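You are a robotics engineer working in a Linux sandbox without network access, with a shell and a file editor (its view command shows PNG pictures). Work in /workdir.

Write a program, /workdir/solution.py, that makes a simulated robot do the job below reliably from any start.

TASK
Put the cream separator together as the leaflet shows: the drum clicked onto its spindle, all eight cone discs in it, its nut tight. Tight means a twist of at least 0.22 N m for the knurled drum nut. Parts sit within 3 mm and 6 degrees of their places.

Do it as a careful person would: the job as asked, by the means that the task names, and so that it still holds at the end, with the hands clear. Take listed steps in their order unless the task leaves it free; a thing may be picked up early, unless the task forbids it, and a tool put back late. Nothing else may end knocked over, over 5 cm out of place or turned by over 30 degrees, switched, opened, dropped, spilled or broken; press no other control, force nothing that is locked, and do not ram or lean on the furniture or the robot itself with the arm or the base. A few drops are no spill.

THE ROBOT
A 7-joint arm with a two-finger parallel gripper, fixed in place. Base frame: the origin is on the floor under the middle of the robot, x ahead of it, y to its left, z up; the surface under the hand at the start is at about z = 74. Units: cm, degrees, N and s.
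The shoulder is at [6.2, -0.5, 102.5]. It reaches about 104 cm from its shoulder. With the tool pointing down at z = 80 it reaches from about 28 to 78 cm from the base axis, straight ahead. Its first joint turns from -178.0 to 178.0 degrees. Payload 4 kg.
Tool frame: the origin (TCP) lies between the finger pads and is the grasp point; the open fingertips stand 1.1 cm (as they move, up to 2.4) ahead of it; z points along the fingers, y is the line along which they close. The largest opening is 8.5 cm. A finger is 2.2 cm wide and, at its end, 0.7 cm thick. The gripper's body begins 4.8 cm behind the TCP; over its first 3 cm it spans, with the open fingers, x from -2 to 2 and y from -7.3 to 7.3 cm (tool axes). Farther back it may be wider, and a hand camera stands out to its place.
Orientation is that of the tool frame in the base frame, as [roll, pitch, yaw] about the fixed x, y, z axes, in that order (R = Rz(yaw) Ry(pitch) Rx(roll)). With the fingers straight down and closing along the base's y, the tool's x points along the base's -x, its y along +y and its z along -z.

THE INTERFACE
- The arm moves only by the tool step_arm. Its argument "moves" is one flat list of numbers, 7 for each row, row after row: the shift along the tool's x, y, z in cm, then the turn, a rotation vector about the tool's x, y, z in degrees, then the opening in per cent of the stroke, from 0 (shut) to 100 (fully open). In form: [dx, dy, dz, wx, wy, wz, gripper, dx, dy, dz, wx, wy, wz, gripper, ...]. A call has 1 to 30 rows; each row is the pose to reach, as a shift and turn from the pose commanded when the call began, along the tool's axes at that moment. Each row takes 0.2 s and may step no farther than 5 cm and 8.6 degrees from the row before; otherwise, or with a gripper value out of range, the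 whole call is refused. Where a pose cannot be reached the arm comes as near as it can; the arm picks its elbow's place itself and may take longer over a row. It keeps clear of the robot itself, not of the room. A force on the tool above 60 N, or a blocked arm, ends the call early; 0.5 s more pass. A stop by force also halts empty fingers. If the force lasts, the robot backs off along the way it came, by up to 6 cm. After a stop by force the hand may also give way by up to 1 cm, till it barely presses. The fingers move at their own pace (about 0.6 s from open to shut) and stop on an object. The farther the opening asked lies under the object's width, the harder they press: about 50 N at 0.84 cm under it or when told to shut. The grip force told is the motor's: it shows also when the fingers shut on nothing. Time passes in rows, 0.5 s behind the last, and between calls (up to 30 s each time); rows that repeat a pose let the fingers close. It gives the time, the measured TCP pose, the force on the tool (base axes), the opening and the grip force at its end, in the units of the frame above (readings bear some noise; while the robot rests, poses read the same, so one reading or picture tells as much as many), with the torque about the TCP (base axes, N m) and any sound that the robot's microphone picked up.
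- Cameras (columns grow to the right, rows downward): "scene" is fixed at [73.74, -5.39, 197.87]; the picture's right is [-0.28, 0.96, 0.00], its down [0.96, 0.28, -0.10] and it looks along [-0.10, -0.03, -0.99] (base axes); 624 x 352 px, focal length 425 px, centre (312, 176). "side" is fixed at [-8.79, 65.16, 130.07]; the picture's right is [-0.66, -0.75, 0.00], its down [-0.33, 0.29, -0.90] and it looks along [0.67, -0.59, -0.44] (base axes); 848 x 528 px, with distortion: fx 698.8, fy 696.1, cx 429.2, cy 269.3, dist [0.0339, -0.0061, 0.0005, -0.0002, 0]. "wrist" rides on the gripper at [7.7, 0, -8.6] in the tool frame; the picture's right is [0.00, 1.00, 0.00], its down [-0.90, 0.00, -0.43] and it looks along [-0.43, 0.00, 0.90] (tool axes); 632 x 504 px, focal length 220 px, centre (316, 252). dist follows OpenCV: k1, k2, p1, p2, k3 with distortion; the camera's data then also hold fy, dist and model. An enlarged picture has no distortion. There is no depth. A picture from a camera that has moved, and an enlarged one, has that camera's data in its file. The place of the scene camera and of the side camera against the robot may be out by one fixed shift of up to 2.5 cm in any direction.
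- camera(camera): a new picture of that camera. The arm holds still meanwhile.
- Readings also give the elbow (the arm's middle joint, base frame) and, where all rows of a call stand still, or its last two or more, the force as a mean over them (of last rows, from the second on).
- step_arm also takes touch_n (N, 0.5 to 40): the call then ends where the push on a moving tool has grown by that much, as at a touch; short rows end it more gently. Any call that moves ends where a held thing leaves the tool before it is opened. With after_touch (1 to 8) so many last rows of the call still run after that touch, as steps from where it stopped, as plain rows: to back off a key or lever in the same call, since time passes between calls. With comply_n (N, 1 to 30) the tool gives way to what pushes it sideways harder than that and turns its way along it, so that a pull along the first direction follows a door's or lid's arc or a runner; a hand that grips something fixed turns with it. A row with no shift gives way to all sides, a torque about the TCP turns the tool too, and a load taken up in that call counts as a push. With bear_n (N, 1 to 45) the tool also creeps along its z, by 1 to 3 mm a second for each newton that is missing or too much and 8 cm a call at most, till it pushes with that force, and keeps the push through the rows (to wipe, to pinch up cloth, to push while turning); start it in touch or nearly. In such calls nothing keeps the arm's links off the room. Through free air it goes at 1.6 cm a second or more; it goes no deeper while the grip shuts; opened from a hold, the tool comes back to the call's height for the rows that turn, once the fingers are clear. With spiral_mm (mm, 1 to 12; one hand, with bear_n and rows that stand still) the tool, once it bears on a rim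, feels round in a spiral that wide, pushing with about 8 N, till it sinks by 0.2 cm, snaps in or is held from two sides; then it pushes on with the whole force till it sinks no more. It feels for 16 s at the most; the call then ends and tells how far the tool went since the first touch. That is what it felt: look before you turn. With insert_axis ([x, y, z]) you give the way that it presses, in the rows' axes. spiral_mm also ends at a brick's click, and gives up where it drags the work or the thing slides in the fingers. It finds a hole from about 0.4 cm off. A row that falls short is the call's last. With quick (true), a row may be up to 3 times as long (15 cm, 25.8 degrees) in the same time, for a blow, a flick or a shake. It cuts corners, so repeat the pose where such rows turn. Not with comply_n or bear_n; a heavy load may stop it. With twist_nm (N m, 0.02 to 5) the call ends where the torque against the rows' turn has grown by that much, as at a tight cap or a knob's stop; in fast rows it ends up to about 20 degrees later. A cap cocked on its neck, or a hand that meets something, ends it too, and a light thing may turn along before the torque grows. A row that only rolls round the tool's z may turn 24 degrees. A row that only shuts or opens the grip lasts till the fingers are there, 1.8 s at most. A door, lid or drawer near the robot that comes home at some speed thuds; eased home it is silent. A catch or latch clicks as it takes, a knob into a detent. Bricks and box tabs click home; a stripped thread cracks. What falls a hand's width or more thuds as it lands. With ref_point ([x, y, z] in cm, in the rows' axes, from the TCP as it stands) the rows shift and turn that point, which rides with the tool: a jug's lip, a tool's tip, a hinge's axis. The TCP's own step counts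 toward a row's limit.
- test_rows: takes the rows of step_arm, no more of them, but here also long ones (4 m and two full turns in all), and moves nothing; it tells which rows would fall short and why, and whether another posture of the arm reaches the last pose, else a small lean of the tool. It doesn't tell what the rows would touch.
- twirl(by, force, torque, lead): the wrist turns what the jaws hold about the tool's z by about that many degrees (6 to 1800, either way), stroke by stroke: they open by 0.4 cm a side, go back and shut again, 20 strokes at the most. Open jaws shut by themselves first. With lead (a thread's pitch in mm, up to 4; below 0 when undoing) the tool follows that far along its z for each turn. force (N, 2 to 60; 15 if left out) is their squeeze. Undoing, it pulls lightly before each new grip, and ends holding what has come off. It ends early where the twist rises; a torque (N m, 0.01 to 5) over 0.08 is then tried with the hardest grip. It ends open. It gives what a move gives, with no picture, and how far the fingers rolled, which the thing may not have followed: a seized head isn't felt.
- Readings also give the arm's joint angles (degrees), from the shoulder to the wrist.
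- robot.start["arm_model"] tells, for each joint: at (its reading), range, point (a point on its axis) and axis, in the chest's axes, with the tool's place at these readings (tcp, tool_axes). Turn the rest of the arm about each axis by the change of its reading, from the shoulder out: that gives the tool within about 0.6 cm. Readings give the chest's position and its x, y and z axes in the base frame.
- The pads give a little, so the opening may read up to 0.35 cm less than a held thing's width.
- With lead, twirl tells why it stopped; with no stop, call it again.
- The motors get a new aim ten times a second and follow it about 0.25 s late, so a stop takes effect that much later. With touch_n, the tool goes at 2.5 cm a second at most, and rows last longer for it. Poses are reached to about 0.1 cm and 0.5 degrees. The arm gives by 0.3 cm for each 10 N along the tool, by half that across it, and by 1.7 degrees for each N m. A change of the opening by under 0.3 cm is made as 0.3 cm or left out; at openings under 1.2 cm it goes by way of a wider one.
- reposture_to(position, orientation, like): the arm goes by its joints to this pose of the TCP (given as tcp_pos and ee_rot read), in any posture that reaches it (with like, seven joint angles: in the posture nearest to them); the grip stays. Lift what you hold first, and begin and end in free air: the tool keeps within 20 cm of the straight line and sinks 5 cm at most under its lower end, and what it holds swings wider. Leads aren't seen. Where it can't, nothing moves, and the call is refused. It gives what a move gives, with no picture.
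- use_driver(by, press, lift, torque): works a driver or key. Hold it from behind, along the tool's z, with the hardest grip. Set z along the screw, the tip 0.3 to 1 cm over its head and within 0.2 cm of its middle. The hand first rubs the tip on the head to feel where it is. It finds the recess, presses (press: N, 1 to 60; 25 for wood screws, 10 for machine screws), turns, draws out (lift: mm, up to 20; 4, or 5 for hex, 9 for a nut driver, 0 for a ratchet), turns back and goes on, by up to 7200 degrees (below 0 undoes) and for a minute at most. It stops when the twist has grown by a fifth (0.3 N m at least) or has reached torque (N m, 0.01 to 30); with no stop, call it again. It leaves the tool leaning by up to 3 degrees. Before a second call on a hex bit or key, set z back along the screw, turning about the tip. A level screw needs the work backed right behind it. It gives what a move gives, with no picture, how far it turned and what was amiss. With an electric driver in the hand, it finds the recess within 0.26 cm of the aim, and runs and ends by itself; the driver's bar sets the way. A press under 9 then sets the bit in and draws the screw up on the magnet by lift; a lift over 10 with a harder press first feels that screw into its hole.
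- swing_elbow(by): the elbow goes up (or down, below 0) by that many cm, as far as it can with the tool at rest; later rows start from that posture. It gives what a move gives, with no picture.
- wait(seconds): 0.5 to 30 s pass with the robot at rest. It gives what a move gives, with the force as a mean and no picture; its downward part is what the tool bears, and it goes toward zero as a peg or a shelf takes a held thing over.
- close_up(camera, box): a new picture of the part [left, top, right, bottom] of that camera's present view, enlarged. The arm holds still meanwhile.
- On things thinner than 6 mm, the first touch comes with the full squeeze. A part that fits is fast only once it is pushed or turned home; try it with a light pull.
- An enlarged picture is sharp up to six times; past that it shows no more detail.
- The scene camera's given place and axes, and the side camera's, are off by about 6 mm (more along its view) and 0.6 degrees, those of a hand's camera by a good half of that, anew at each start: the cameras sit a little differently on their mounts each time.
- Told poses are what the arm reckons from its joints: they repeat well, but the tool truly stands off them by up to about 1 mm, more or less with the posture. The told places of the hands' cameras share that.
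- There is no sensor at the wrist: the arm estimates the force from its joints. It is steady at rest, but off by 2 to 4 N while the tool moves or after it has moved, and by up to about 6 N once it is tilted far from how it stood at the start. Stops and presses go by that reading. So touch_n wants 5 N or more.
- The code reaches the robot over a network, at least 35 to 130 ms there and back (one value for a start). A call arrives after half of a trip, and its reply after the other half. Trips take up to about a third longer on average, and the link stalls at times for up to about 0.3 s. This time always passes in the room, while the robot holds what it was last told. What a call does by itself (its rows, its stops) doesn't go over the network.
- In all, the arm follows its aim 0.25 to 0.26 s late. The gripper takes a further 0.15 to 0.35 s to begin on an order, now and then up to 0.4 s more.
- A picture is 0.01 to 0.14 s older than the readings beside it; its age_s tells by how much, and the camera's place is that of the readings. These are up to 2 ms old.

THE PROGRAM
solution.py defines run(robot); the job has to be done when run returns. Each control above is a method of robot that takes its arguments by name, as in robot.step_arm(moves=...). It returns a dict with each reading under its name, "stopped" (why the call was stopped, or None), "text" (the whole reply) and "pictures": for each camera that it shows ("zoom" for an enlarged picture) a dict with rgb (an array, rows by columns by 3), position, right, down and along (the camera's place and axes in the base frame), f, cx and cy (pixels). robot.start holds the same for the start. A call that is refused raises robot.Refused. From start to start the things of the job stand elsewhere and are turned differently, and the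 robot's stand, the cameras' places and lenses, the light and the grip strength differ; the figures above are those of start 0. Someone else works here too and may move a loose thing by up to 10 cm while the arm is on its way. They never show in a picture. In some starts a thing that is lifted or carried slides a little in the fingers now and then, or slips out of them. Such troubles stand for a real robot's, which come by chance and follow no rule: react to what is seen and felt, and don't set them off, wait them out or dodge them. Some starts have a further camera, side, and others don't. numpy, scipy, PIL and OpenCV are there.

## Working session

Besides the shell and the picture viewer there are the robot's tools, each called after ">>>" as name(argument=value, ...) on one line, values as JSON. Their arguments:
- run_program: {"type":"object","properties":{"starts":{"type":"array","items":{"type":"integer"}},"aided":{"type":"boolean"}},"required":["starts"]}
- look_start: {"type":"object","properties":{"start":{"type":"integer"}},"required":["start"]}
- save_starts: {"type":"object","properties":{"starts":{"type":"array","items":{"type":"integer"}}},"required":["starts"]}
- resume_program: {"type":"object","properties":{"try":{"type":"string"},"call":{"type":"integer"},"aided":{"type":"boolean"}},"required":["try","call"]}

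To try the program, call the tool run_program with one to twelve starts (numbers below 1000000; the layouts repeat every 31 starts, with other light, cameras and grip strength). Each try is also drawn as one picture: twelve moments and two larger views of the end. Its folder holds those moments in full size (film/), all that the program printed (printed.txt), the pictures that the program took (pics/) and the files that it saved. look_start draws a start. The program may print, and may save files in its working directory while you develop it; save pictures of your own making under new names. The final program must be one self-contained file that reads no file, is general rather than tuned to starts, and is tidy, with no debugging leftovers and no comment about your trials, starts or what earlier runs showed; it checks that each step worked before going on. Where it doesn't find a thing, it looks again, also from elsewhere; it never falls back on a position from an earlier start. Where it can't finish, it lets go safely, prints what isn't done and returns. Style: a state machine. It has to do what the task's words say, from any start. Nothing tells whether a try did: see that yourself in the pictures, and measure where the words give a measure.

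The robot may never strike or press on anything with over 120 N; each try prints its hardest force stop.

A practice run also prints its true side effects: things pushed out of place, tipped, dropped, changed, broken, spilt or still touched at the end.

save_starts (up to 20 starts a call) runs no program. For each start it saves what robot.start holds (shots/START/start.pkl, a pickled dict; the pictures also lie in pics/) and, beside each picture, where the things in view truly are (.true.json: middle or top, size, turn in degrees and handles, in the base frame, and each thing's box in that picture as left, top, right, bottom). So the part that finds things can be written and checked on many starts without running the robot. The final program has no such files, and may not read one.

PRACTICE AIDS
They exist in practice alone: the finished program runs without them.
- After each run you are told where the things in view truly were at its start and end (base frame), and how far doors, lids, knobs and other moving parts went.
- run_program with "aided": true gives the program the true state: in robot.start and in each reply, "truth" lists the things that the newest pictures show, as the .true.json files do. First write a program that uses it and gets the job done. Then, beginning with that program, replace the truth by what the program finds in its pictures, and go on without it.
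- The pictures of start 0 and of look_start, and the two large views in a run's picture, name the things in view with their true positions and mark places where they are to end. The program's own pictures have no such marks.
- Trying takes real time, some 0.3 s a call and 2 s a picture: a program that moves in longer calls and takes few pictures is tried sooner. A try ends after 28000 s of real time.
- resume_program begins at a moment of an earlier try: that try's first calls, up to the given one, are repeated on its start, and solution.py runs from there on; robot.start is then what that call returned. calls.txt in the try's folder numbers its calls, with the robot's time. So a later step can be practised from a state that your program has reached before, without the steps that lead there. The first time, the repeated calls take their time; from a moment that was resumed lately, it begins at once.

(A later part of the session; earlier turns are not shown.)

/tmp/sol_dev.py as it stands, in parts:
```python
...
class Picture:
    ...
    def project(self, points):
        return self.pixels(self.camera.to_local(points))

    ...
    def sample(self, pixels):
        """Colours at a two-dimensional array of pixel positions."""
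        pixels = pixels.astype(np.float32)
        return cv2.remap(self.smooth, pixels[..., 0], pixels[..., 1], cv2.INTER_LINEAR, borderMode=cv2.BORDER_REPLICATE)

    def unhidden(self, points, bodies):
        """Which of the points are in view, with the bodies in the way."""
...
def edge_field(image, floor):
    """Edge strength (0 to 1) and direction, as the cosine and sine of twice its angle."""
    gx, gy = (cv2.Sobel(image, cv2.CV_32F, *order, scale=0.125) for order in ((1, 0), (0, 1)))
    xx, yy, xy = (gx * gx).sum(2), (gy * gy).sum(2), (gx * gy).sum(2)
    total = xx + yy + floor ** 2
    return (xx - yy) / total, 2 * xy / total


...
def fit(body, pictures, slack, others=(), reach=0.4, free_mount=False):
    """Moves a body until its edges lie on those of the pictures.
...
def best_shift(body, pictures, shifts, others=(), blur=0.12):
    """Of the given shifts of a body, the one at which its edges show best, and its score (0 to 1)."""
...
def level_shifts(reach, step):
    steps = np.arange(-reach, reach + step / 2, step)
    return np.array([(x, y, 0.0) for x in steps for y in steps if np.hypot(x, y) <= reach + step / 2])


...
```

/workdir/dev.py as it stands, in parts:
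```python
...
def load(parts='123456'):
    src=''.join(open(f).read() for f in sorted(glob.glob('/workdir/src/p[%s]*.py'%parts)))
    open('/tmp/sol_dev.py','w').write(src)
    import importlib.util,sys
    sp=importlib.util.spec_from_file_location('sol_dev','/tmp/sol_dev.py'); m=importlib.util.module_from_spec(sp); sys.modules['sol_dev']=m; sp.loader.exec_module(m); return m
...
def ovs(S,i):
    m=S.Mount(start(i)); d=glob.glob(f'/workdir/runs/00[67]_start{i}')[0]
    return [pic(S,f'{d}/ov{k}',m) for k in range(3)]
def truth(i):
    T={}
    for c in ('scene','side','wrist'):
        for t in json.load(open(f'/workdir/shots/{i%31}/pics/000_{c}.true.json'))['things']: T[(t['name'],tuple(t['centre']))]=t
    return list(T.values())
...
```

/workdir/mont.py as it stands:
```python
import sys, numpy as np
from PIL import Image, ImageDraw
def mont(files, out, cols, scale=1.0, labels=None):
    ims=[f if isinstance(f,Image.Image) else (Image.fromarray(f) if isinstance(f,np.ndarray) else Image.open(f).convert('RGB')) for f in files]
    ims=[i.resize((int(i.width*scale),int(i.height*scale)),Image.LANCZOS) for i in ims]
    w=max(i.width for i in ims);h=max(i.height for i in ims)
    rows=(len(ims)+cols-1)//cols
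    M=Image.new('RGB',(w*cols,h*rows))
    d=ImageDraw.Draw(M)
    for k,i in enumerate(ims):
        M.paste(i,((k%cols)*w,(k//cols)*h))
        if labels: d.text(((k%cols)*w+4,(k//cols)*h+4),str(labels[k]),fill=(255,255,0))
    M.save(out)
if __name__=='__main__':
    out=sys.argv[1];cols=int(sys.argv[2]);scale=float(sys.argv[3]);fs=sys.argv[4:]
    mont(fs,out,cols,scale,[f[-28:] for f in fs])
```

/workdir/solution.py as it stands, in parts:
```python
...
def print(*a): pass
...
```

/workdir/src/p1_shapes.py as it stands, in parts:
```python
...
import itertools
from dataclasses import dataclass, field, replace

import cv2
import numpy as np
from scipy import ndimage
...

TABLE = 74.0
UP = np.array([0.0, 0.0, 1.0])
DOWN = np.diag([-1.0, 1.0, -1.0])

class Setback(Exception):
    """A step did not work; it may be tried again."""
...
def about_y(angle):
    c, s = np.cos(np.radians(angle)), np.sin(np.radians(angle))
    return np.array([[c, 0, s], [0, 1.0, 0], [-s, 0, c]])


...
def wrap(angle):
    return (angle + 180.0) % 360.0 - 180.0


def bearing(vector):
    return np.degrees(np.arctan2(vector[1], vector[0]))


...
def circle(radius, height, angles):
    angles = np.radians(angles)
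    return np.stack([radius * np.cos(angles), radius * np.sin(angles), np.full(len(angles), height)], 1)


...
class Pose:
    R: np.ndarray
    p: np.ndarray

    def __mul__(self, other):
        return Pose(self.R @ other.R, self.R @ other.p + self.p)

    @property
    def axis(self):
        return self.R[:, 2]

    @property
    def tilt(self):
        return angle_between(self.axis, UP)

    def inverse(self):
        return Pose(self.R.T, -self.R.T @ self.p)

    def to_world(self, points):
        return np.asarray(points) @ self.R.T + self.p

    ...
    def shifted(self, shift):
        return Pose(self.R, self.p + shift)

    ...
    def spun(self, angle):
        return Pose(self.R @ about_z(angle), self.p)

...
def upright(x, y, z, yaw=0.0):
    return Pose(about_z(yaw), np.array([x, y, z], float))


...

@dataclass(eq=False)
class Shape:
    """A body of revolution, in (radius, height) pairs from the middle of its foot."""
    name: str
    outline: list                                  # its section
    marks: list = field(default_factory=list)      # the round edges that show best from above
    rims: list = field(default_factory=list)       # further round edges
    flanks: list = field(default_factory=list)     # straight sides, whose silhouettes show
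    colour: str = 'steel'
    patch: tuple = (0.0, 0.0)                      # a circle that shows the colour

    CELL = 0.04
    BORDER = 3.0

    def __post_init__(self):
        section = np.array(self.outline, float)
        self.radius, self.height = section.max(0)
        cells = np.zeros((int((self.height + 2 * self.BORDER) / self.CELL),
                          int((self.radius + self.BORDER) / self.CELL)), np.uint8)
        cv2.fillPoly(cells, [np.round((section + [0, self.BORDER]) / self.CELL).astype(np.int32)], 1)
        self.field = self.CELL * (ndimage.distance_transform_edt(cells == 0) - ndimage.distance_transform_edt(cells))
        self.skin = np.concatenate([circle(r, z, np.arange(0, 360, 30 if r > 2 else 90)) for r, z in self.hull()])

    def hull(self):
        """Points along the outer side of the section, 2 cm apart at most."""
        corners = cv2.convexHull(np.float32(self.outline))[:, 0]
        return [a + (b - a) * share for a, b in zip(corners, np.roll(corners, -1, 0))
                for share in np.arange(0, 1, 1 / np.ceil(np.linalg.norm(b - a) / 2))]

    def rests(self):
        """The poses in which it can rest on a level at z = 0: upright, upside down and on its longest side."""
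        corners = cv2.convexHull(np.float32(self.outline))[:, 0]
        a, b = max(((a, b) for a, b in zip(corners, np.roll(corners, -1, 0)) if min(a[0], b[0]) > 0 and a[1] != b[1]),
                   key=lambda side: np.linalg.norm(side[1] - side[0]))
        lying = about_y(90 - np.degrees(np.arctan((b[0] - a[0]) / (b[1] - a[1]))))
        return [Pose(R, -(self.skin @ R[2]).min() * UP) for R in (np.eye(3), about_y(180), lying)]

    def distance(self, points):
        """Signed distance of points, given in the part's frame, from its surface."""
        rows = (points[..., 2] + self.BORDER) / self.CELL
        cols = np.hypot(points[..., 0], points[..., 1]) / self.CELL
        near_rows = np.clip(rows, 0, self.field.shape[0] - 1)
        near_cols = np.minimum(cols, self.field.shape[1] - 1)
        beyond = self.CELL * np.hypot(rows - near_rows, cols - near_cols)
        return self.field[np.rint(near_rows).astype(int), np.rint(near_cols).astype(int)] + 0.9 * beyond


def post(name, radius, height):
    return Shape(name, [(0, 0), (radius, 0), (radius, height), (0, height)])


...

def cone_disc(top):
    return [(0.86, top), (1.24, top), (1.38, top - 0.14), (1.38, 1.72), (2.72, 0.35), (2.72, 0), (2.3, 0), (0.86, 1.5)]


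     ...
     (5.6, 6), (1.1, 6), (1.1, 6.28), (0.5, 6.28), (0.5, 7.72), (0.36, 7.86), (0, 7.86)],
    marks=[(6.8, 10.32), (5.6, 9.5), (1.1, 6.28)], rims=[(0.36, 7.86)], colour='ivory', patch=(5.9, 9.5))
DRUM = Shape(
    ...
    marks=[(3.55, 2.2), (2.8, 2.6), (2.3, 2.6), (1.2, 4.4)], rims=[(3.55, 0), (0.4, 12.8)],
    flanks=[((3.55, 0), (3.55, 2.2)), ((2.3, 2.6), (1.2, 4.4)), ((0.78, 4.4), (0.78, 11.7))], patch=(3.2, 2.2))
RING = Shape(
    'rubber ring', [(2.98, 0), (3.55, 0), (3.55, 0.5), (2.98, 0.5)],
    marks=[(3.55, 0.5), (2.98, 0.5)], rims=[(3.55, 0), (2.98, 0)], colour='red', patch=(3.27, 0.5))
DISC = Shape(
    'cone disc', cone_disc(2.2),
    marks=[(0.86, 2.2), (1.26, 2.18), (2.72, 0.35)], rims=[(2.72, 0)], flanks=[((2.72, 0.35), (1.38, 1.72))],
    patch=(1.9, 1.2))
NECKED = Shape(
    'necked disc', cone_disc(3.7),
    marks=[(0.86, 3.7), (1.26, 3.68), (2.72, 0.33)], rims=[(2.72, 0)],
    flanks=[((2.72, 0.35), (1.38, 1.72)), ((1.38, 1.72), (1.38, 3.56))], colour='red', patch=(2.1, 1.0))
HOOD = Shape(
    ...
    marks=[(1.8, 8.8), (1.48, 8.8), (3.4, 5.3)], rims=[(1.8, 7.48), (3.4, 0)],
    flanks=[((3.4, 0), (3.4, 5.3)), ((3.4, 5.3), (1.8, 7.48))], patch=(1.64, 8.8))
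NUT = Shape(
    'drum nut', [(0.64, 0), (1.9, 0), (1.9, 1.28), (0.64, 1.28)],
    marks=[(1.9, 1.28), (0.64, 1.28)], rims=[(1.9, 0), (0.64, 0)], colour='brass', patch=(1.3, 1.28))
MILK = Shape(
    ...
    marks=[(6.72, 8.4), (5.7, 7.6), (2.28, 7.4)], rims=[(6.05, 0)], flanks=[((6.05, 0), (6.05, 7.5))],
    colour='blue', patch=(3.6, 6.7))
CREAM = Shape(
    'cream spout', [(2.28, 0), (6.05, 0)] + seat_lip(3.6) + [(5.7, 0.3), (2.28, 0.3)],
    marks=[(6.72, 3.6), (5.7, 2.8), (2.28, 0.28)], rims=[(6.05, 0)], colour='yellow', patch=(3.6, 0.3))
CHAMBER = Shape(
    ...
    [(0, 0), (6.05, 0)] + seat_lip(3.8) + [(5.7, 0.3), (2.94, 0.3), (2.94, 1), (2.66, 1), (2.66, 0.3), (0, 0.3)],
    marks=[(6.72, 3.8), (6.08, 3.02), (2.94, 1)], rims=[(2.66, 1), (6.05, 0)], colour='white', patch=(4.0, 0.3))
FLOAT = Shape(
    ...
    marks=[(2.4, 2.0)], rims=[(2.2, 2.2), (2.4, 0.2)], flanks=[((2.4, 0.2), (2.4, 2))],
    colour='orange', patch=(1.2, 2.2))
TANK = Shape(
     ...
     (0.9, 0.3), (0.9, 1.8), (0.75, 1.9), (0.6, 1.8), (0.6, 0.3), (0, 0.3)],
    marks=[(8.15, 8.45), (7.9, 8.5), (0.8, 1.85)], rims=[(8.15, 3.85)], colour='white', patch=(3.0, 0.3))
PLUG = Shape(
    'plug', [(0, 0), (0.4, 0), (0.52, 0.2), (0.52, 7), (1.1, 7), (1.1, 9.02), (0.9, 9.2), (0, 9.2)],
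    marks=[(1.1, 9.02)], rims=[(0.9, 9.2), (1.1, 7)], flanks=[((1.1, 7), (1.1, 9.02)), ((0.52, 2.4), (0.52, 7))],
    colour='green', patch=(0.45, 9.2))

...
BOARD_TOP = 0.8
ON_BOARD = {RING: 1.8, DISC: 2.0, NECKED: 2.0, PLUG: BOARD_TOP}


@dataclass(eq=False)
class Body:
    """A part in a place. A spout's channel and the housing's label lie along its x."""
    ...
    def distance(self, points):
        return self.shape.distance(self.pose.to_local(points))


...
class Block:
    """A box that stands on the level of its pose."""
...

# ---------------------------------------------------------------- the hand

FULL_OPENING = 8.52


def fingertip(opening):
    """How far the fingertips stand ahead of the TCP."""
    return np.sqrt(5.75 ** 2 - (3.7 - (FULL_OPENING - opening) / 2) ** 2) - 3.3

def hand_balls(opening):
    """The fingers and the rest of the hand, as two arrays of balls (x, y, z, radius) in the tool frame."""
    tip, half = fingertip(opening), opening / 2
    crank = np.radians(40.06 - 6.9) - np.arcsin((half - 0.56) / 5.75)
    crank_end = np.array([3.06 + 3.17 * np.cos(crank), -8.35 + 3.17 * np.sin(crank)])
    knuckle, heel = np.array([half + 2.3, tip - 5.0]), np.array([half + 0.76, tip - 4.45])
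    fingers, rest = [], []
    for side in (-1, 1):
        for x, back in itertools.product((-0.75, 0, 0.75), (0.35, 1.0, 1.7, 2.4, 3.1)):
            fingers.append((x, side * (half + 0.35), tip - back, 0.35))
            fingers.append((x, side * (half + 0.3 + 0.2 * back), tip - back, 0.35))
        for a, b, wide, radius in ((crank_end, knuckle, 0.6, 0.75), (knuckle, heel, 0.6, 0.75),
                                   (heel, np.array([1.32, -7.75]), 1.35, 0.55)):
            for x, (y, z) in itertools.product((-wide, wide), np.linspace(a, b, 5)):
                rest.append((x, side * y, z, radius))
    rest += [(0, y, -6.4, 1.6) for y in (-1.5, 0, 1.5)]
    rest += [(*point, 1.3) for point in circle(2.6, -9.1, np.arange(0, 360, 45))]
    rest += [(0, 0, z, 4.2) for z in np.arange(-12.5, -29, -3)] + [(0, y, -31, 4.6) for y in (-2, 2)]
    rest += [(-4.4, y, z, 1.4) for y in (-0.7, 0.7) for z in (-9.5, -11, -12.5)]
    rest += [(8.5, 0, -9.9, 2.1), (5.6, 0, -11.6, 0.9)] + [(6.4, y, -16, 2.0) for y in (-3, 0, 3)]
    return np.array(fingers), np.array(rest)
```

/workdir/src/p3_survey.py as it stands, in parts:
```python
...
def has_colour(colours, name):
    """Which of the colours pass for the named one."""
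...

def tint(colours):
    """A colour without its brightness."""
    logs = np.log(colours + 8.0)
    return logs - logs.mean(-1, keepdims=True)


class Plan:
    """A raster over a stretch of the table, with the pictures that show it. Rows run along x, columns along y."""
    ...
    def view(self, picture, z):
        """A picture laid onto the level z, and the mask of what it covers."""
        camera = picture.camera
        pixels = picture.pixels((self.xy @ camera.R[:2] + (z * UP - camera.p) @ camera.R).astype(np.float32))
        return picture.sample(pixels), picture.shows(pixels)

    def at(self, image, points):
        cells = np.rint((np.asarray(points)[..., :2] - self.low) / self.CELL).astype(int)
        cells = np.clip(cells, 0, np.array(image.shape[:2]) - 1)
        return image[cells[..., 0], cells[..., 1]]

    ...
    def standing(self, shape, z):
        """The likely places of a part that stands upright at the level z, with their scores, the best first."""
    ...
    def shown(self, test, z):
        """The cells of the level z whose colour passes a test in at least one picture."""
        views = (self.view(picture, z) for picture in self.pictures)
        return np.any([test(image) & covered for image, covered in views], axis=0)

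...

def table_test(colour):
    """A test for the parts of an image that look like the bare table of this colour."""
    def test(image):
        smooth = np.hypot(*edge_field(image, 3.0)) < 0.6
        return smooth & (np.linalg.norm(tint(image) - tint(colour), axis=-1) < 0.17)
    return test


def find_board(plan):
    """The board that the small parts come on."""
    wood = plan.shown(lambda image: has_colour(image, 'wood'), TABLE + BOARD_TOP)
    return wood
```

View /workdir/v/a.png

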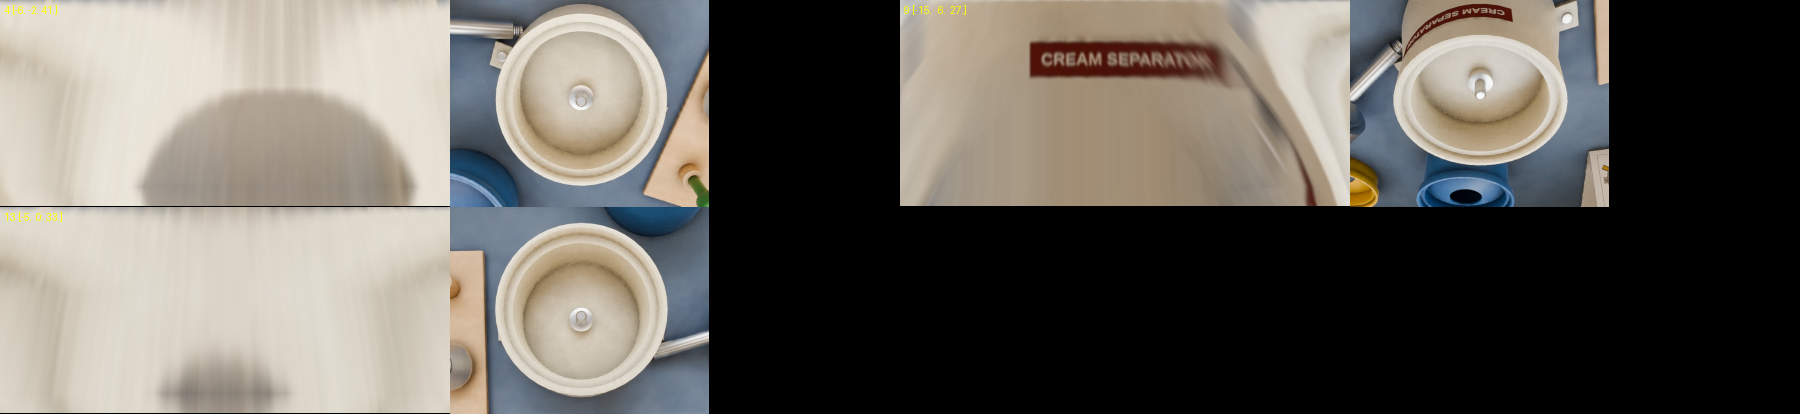

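```bash
cd /workdir && python3 - <<'E'
s=open('src/p1_shapes.py').read()
a=s.index('@dataclass(eq=False)\nclass Block'); b=s.index('# ---------------------------------------------------------------- the hand')
block=s[a:b]; s=s[:a].rstrip()+'\n\n\n'+s[b:]
s=s.replace('''@dataclass(eq=False)
class Shape:''',block+'''@dataclass(frozen=True)
class Grip:
    """Where the pads take a part: across it, or by its wall at a radius."""
    height: float           # of the place of contact over the part's foot
    width: float
    bite: float             # how far the fingertips reach past that place
    squeeze: float = 1.0    # how far under the width the jaws are driven
    radius: float = 0.0
    gap: float = 0.6        # between the part and each open finger
    leans: tuple = (0, 8, 16, 24, 32, 40)

    @property
    def open(self):
        return min(self.width + 2 * self.gap, FULL_OPENING)


@dataclass(eq=False)
class Nose:
    """What tells a part's heading: points that show a colour, and points beside them that do not."""
    colour: str
    on: np.ndarray
    beside: np.ndarray


@dataclass(eq=False)
class Shape:''')
s=s.replace('''    patch: tuple = (0.0, 0.0)                      # a circle that shows the colour
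''','''    patch: tuple = (0.0, 0.0)                      # a circle that shows the colour
    grips: list = field(default_factory=list)
    blocks: list = field(default_factory=list)     # what sticks out of it
    nose: Nose = None
''')
s=s.replace('''        return self.field[np.rint(near_rows).astype(int), np.rint(near_cols).astype(int)] + 0.9 * beyond
''','''        distance = self.field[np.rint(near_rows).astype(int), np.rint(near_cols).astype(int)] + 0.9 * beyond
        return np.min([distance] + [block.distance(points) for block in self.blocks], axis=0)
''')
s=s.replace('''for r, z in self.hull()])
''','''for r, z in self.hull()]
                                   + [block.corners() for block in self.blocks])
''')
s=s.replace('''    @property
    def top(self):
        return self.pose.p[2] + self.size[2]
''','''    def corners(self):
        return self.pose.to_world(np.array(list(itertools.product((-0.5, 0.5), (-0.5, 0.5), (0, 1)))) * self.size)
''')
s=s.replace('''def cone_disc(top):''','''def channel(colour, floor):
    """A spout's channel, as an obstacle and as a sign of its heading."""
    def strips(*sides):
        return np.array([(x, y, floor + 0.6) for x in np.arange(7.5, 10.3, 0.4) for y in sides])
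    return dict(blocks=[Block(upright(8.3, 0, floor), (4.6, 2.0, 1.2))],
                nose=Nose(colour, strips(-0.9, -0.6, -0.2, 0.2, 0.6, 0.9), strips(-2, -1.6, -1.3, 1.3, 1.6, 2)))


def cone_disc(top):''')
s=s.replace("colour='ivory', patch=(5.9, 9.5))","""colour='ivory', patch=(5.9, 9.5),
    blocks=[Block(upright(0, 0, 0), (2.2, 19.0, 1.0))],
    nose=Nose('red', circle(6.9, 6.8, np.arange(-37, 38, 2)), circle(6.9, 6.8, np.r_[-57:-38:2, 39:58:2])))""")
s=s.replace("((0.78, 4.4), (0.78, 11.7))], patch=(3.2, 2.2))","""((0.78, 4.4), (0.78, 11.7))], patch=(3.2, 2.2),
    grips=[Grip(9.0, 1.56, 1.5, leans=(0, 8, 16)), Grip(7.0, 1.56, 1.0, leans=tuple(range(42, 107, 8)))])""")
s=s.replace("colour='red', patch=(3.27, 0.5))","""colour='red', patch=(3.27, 0.5),
    grips=[Grip(0.25, 7.1, 0.55, squeeze=0.3)])""")
s=s.replace("    patch=(1.9, 1.2))","    patch=(1.9, 1.2), grips=[Grip(0.17, 5.44, 0.55, squeeze=0.5)])")
s=s.replace("colour='red', patch=(2.1, 1.0))","colour='red', patch=(2.1, 1.0),\n    grips=[Grip(2.8, 2.76, 0.8, squeeze=0.5)])")
s=s.replace("patch=(1.64, 8.8))","patch=(1.64, 8.8),\n    grips=[Grip(8.2, 3.6, 0.55)])")
s=s.replace("patch=(1.3, 1.28))","patch=(1.3, 1.28),\n    grips=[Grip(0.75, 3.8, 0.5)])")
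s=s.replace("colour='blue', patch=(3.6, 6.7))","colour='blue', patch=(3.6, 6.7), grips=[Grip(7.6, 1.02, 0.9, radius=6.21)], **channel('blue', 5.3))")
s=s.replace("colour='yellow', patch=(3.6, 0.3))","colour='yellow', patch=(3.6, 0.3),\n    grips=[Grip(2.8, 1.02, 1.3, radius=6.21)], **channel('yellow', 0.9))")
s=s.replace("colour='white', patch=(4.0, 0.3))","colour='white', patch=(4.0, 0.3),\n    grips=[Grip(3.0, 1.02, 1.3, radius=6.21)])")
s=s.replace("colour='orange', patch=(1.2, 2.2))","colour='orange', patch=(1.2, 2.2), grips=[Grip(1.5, 4.8, 0.5, squeeze=0.4)])")
s=s.replace("colour='white', patch=(3.0, 0.3))","colour='white', patch=(3.0, 0.3),\n    grips=[Grip(7.2, 0.25, 1.8, radius=8.02, gap=0.9)])")
s=s.replace("colour='green', patch=(0.45, 9.2))","colour='green', patch=(0.45, 9.2), grips=[Grip(8.1, 2.2, 1.1, squeeze=0.6)])")
s=s.replace("\nFULL_OPENING = 8.52\n\n\n","\n").replace("TABLE = 74.0\n","TABLE = 74.0\nFULL_OPENING = 8.52\n")
s=s.replace("def hand_balls(opening):","@lru_cache(maxsize=64)\ndef hand_balls(opening):").replace("from dataclasses import dataclass, field, replace\n","from dataclasses import dataclass, field, replace\nfrom enum import Enum, auto\nfrom functools import lru_cache\n")
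open('src/p1_shapes.py','w').write(s)

s=open('src/p3_survey.py').read()
s=s[:s.index('def table_test')]
s=s.replace('''def tint(colours):''','''def headed(body, pictures, others=(), within=180):
    """The body spun to the heading that its nose shows, and how clearly it shows (0 to 1)."""
    nose, spins = body.shape.nose, np.arange(-within, within, 1.0)
    points = np.stack([body.pose.spun(spin).to_world(np.concatenate([nose.on, nose.beside])) for spin in spins])
    plain = Body(replace(body.shape, blocks=[]), body.pose)
    total, count = 0.0, 0
    for picture in pictures:
        seen = picture.unhidden(points.reshape(-1, 3), [plain, *others]).reshape(points.shape[:2])
        colours = picture.sample(picture.project(points))
        total, count = total + seen * has_colour(colours, nose.colour), count + seen
    on, beside = (total[:, part].sum(1) / (count[:, part].sum(1) + 10)
                  for part in (slice(len(nose.on)), slice(len(nose.on), None)))
    scores = ndimage.gaussian_filter1d(on - 0.7 * beside, 2.0, mode='nearest')
    return Body(body.shape, body.pose.spun(spins[np.argmax(scores)])), scores.max()


def tint(colours):''')
s+='''def table_test(colour):
    """A test for the parts of an image that look like the bare table of this colour."""
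    def test(image):
        smooth = np.hypot(*edge_field(image, 3.0)) < 0.6
        return smooth & (np.linalg.norm(tint(image) - tint(colour), axis=-1) < 0.17)
    return test


def rectangle(places):
    """The smallest rectangle round places: its pose on the table, with x along its short side, and its sides."""
    middle, sides, yaw = cv2.minAreaRect(np.float32(places))
    return upright(*middle, TABLE, yaw + 90 * (sides[0] > sides[1])), sorted(sides)


def find_leaflet(places):
    """The leaning leaflet, from the places of the table that it hides."""
    corners = cv2.approxPolyDP(cv2.convexHull(np.float32(places)), 1.0, True)[:, 0]
    sides = [(a, b) for a, b in zip(corners, np.roll(corners, -1, 0)) if (a + b)[0] / 2 < places[:, 0].mean()]
    a, b = sorted(max(sides, key=lambda side: abs(side[1][1] - side[0][1])), key=lambda end: end[1])
    foot = upright(*(a + b) / 2, TABLE, bearing(b - a) - 90)
    width = LEAFLET_WIDTH + 2 + abs(np.linalg.norm(b - a) - LEAFLET_WIDTH)
    return Block(foot * Pose(about_y(LEAFLET_LEAN), np.zeros(3)) * upright(10, 0, 0), (20, width, LEAFLET_LENGTH))


class Scene:
    """What is known of the table and the things on it."""

    def __init__(self):
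        self.stack = []         # the housing and the parts that are in place
        self.loose = []
        self.fixtures = []      # the board with its pegs, and the leaflet
        self.board = None
        self.plan = None
        self.top = None         # the plan's cells that lie on the table
        self.bare = None        # those with nothing on them

    def things(self, but=None):
        return [thing for thing in self.stack + self.loose + self.fixtures if thing is not but]

    def bodies(self, but=None):
        return [body for body in self.stack + self.loose if body is not but]

    def floor(self, point):
        on_board = self.board is not None and self.board.distance(np.array([*point[:2], TABLE + 0.4])) < 0
        return TABLE + BOARD_TOP * on_board

    def lay_out(self, pictures):
        """Maps the table from pictures that cover it."""
        self.plan = plan = Plan(pictures, (20, -84), (104, 84))
        image, covered = plan.view(pictures[len(pictures) // 2], TABLE)
        ahead = covered & (plan.xy[..., 0] > 42) & (plan.xy[..., 1] < 10)
        self.bare = plan.shown(table_test(np.median(image[ahead], axis=0)), TABLE)
        pose, sides = rectangle(plan.blobs(self.bare, 1.6)[0])
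        self.top = np.all(np.abs((plan.xy - pose.p[:2]) @ pose.R[:2, :2]) < np.array(sides) / 2 - 0.3, axis=-1)

    def unexplained(self, things, margin):
        """The cells of the table that are covered by something else than these things."""
        covered = self.top & ~self.bare
        places = self.plan.xy[covered]
        heights = TABLE + np.array([0.4, 2, 4, 8])
        points = np.stack([np.c_[places, np.full(len(places), z)] for z in heights])
        for thing in things:
            near = thing.distance(points).min(0) < margin
            if isinstance(thing, Body) and thing.pose.tilt < 20:
                near |= np.linalg.norm(places - thing.pose.p[:2], axis=1) < thing.shape.radius
            points, places = points[:, ~near], places[~near]
        left = np.zeros_like(covered)
        left[tuple(np.rint((places - self.plan.low) / Plan.CELL).astype(int).T)] = True
        return left

    def has_room(self, body):
        """Whether a body that was made out can be where it seems to be."""
        inside = Pose(body.pose.R, body.middle).to_world(0.6 * (body.shape.skin - body.shape.height / 2 * UP))
        return self.plan.at(self.top, body.middle) and all(
            np.linalg.norm((other.middle - body.middle)[:2]) > 0.8 * max(other.shape.radius, body.shape.radius)
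            and other.distance(inside).min() > 0 for other in self.bodies())

    def find_standing(self, shape, count, levels, least=0.55):
        """Adds up to so many upright parts of a kind to the loose things."""
        found = sorted((entry for level in levels for entry in self.plan.standing(shape, TABLE + level)),
                       key=lambda entry: -entry[1])
        for body, score in found:
            if count > 0 and score > least and self.has_room(body):
                self.loose.append(headed(body, self.plan.pictures, self.bodies())[0] if shape.nose else body)
                count -= 1

    def find_fixtures(self):
        """Finds the board, what the parts stand on there, and the leaflet."""
        plan, tall = self.plan, [body for body in self.bodies() if body.shape.radius > 5]
        wood = plan.shown(lambda image: has_colour(image, 'wood'), TABLE + BOARD_TOP) & self.unexplained(tall, 1.0)
        discs = np.array([body.pose.p for body in self.loose if body.shape is DISC])
        blobs = [blob for blob in plan.blobs(wood, 1.4) if len(blob) > 2000]
        if not blobs or not len(discs):
            raise Setback('the board with the discs was not found')
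        pose, sides = rectangle(min(blobs, key=lambda blob: np.linalg.norm(blob.mean(0) - discs.mean(0)[:2])))
        self.board = Block(pose, (*sides, BOARD_TOP))
        self.fixtures = [self.board]
        for body in self.loose:
            foot = Pose(pose.R, np.array([*body.pose.p[:2], TABLE]))
            if body.shape in (DISC, NECKED):
                self.fixtures.append(Body(PEG, foot))
            elif body.shape is RING:
                self.fixtures.append(Block(foot, RAILS))
            elif body.shape is PLUG:
                self.fixtures.append(Body(PLUG_HOLDER, foot))
        hidden = plan.blobs(self.unexplained(self.things(), 1.5), 2.0)
        if hidden and len(hidden[0]) * Plan.CELL ** 2 > 150:
            self.fixtures.append(find_leaflet(hidden[0]))

    def find_fallen(self, shape):
        """Looks for a part, however it rests, wherever something unknown covers the table."""
        blobs = self.plan.blobs(self.unexplained(self.things(), 1.2), 0.8)
        blobs = [blob for blob in blobs if len(blob) * Plan.CELL ** 2 > 0.6 * shape.radius ** 2][:5]
        fits = [found for blob in blobs for found in self.resting(shape, blob, self.plan.pictures)]
        best = max((found for found in fits if self.has_room(found.body)), key=lambda found: found.support, default=None)
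        if best and best.support > 0.4:
            self.loose.append(best.body)
        return best

    def resting(self, shape, places, pictures):
        """The best fit of each way in which a part may rest on the given places."""
        middle, others = places.mean(0), self.bodies()
        reach = min(np.linalg.norm(places - middle, axis=1).max(), 5.0)
        shifts = level_shifts(reach, 0.25)
        for rest in shape.rests():
            tries = []
            for yaw in np.arange(0, 360, 6) if 1 < rest.tilt < 179 else [0]:
                body = Body(shape, upright(0, 0, self.floor(middle), yaw) * rest)
                body = Body(shape, body.pose.shifted([*(middle - body.middle[:2]), 0]))
                tries.append(best_shift(body, pictures, shifts, others, blur=0.15))
            body = max(tries, key=lambda entry: entry[1])[0]
            yield fit(body, pictures, (0.5, 0.5, 0.5, 4, 4), others)
'''
open('src/p3_survey.py','w').write(s)
s=open('src/p1_shapes.py').read()
s=s.replace('''ON_BOARD = {RING: 1.8, DISC: 2.0, NECKED: 2.0, PLUG: BOARD_TOP}
''','''ON_BOARD = {RING: 1.8, DISC: 2.0, NECKED: 2.0, PLUG: BOARD_TOP}
PEG, PLUG_HOLDER, RAILS = post('peg', 0.8, 4.3), post('plug holder', 1.2, 3.0), (9.0, 4.0, 1.8)
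LEAFLET_WIDTH, LEAFLET_LENGTH, LEAFLET_LEAN = 42.4, 30.6, 30.0
''')
open('src/p1_shapes.py','w').write(s)
E
cat > t3.py <<'E'
from dev import *
import sys
S=load('123')
ims=[]
for i in map(int,sys.argv[1:]):
    t=time.time(); ps=ovs(S,i); sc=S.Scene(); sc.lay_out(ps)
    H=sc.plan.standing(S.HOUSING,74)[0][0]
    H=S.fit(H,ps,(1,1,.1,.01,.01),reach=.8,free_mount=True).body; sc.stack=[H]
    for sh in (S.TANK,S.MILK,S.CREAM,S.CHAMBER,S.FLOAT,S.NECKED,S.RING,S.PLUG,S.DISC,S.HOOD,S.NUT):
        sc.find_standing(sh,8 if sh is S.DISC else 1,[S.ON_BOARD.get(sh,0)])
    sc.find_fixtures(); t1=time.time(); f=sc.find_fallen(S.DRUM)
    yaws=[round(S.wrap(S.bearing(b.pose.R[:,0])-[t for t in truth(i) if t['name']==b.shape.name][0]['yaw']+90)) for b in sc.loose if b.shape.nose]
    print(i,len(sc.loose),'%.0f %.0fs'%(t1-t,time.time()-t1),'drum',f and (round(f.support,2),round(f.body.pose.tilt)),'yaw err',yaws,np.round(sc.board.size,1),np.round(sc.fixtures[-1].size))
    im=np.uint8(np.max([v*c[...,None] for v,c in (sc.plan.view(p,75) for p in ps[1:2])],0))
    for k in (0,2):
        v,c=sc.plan.view(ps[k],75); sel=c&(np.abs(sc.plan.xy[...,1]-(k-1)*33)<np.abs(sc.plan.xy[...,1])); im[sel]=v[sel]
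    P=np.concatenate([sc.plan.xy,np.full(sc.top.shape+(1,),74.5)],-1)
    for th in sc.things():
        d=np.min([th.distance(P+[0,0,z]) for z in ((0,1,2,3,5) if isinstance(th,S.Body) else (0,))],0); im[np.abs(d-.1)<.1]=(255,0,255)
    im[cv2.morphologyEx(np.uint8(sc.top),cv2.MORPH_GRADIENT,np.ones((2,2)))>0]=(0,255,0)
    ims.append(im[::-1,::-1].copy())
mont(ims,'v/a.png',3,.75,sys.argv[1:])
E
python3 t3.py 0 1 2 3 4 5 6 7 8 9 10 11 12 13
```

```text
0 19 10 9s drum (np.float64(0.66), 107) yaw err [0, -1] [24.9 33.6  0.8] [20. 49. 31.]
1 19 11 10s drum (np.float64(0.73), 106) yaw err [0, -1] [24.6 34.2  0.8] [20. 46. 31.]
2 19 9 8s drum (np.float64(0.58), 107) yaw err [0, -1] [24.6 33.2  0.8] [20. 47. 31.]
3 19 9 9s drum (np.float64(0.72), 106) yaw err [0, 0] [25.1 33.2  0.8] [20. 46. 31.]
4 19 9 6s drum (np.float64(0.66), 105) yaw err [-1, 1] [25.2 33.6  0.8] [20. 48. 31.]
5 19 8 8s drum (np.float64(0.42), 109) yaw err [-1, 0] [25.3 33.9  0.8] [20. 49. 31.]
6 19 8 8s drum (np.float64(0.67), 106) yaw err [0, 0] [24.8 32.8  0.8] [20. 47. 31.]
7 19 8 5s drum (np.float64(0.65), 106) yaw err [1, 0] [25.3 33.9  0.8] [20. 48. 31.]
8 19 8 7s drum (np.float64(0.83), 0) yaw err [-2, -1] [25.1 34.1  0.8] [20. 45. 31.]
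9 19 8 7s drum (np.float64(0.67), 180) yaw err [0, -1] [25.2 33.   0.8] [20. 47. 31.]
10 19 8 8s drum (np.float64(0.65), 107) yaw err [0, 1] [25.1 37.4  0.8] [20. 45. 31.]
11 18 8 7s drum (np.float64(0.68), 105) yaw err [0, 2] [25.1 33.1  0.8] [20. 50. 31.]
12 18 9 6s drum (np.float64(0.39), 106) yaw err [1, 0] [24.9 33.3  0.8] [20. 46. 31.]
13 19 9 7s drum (np.float64(0.64), 107) yaw err [1, -1] [25.3 33.8  0.8] [20. 45. 31.]
```

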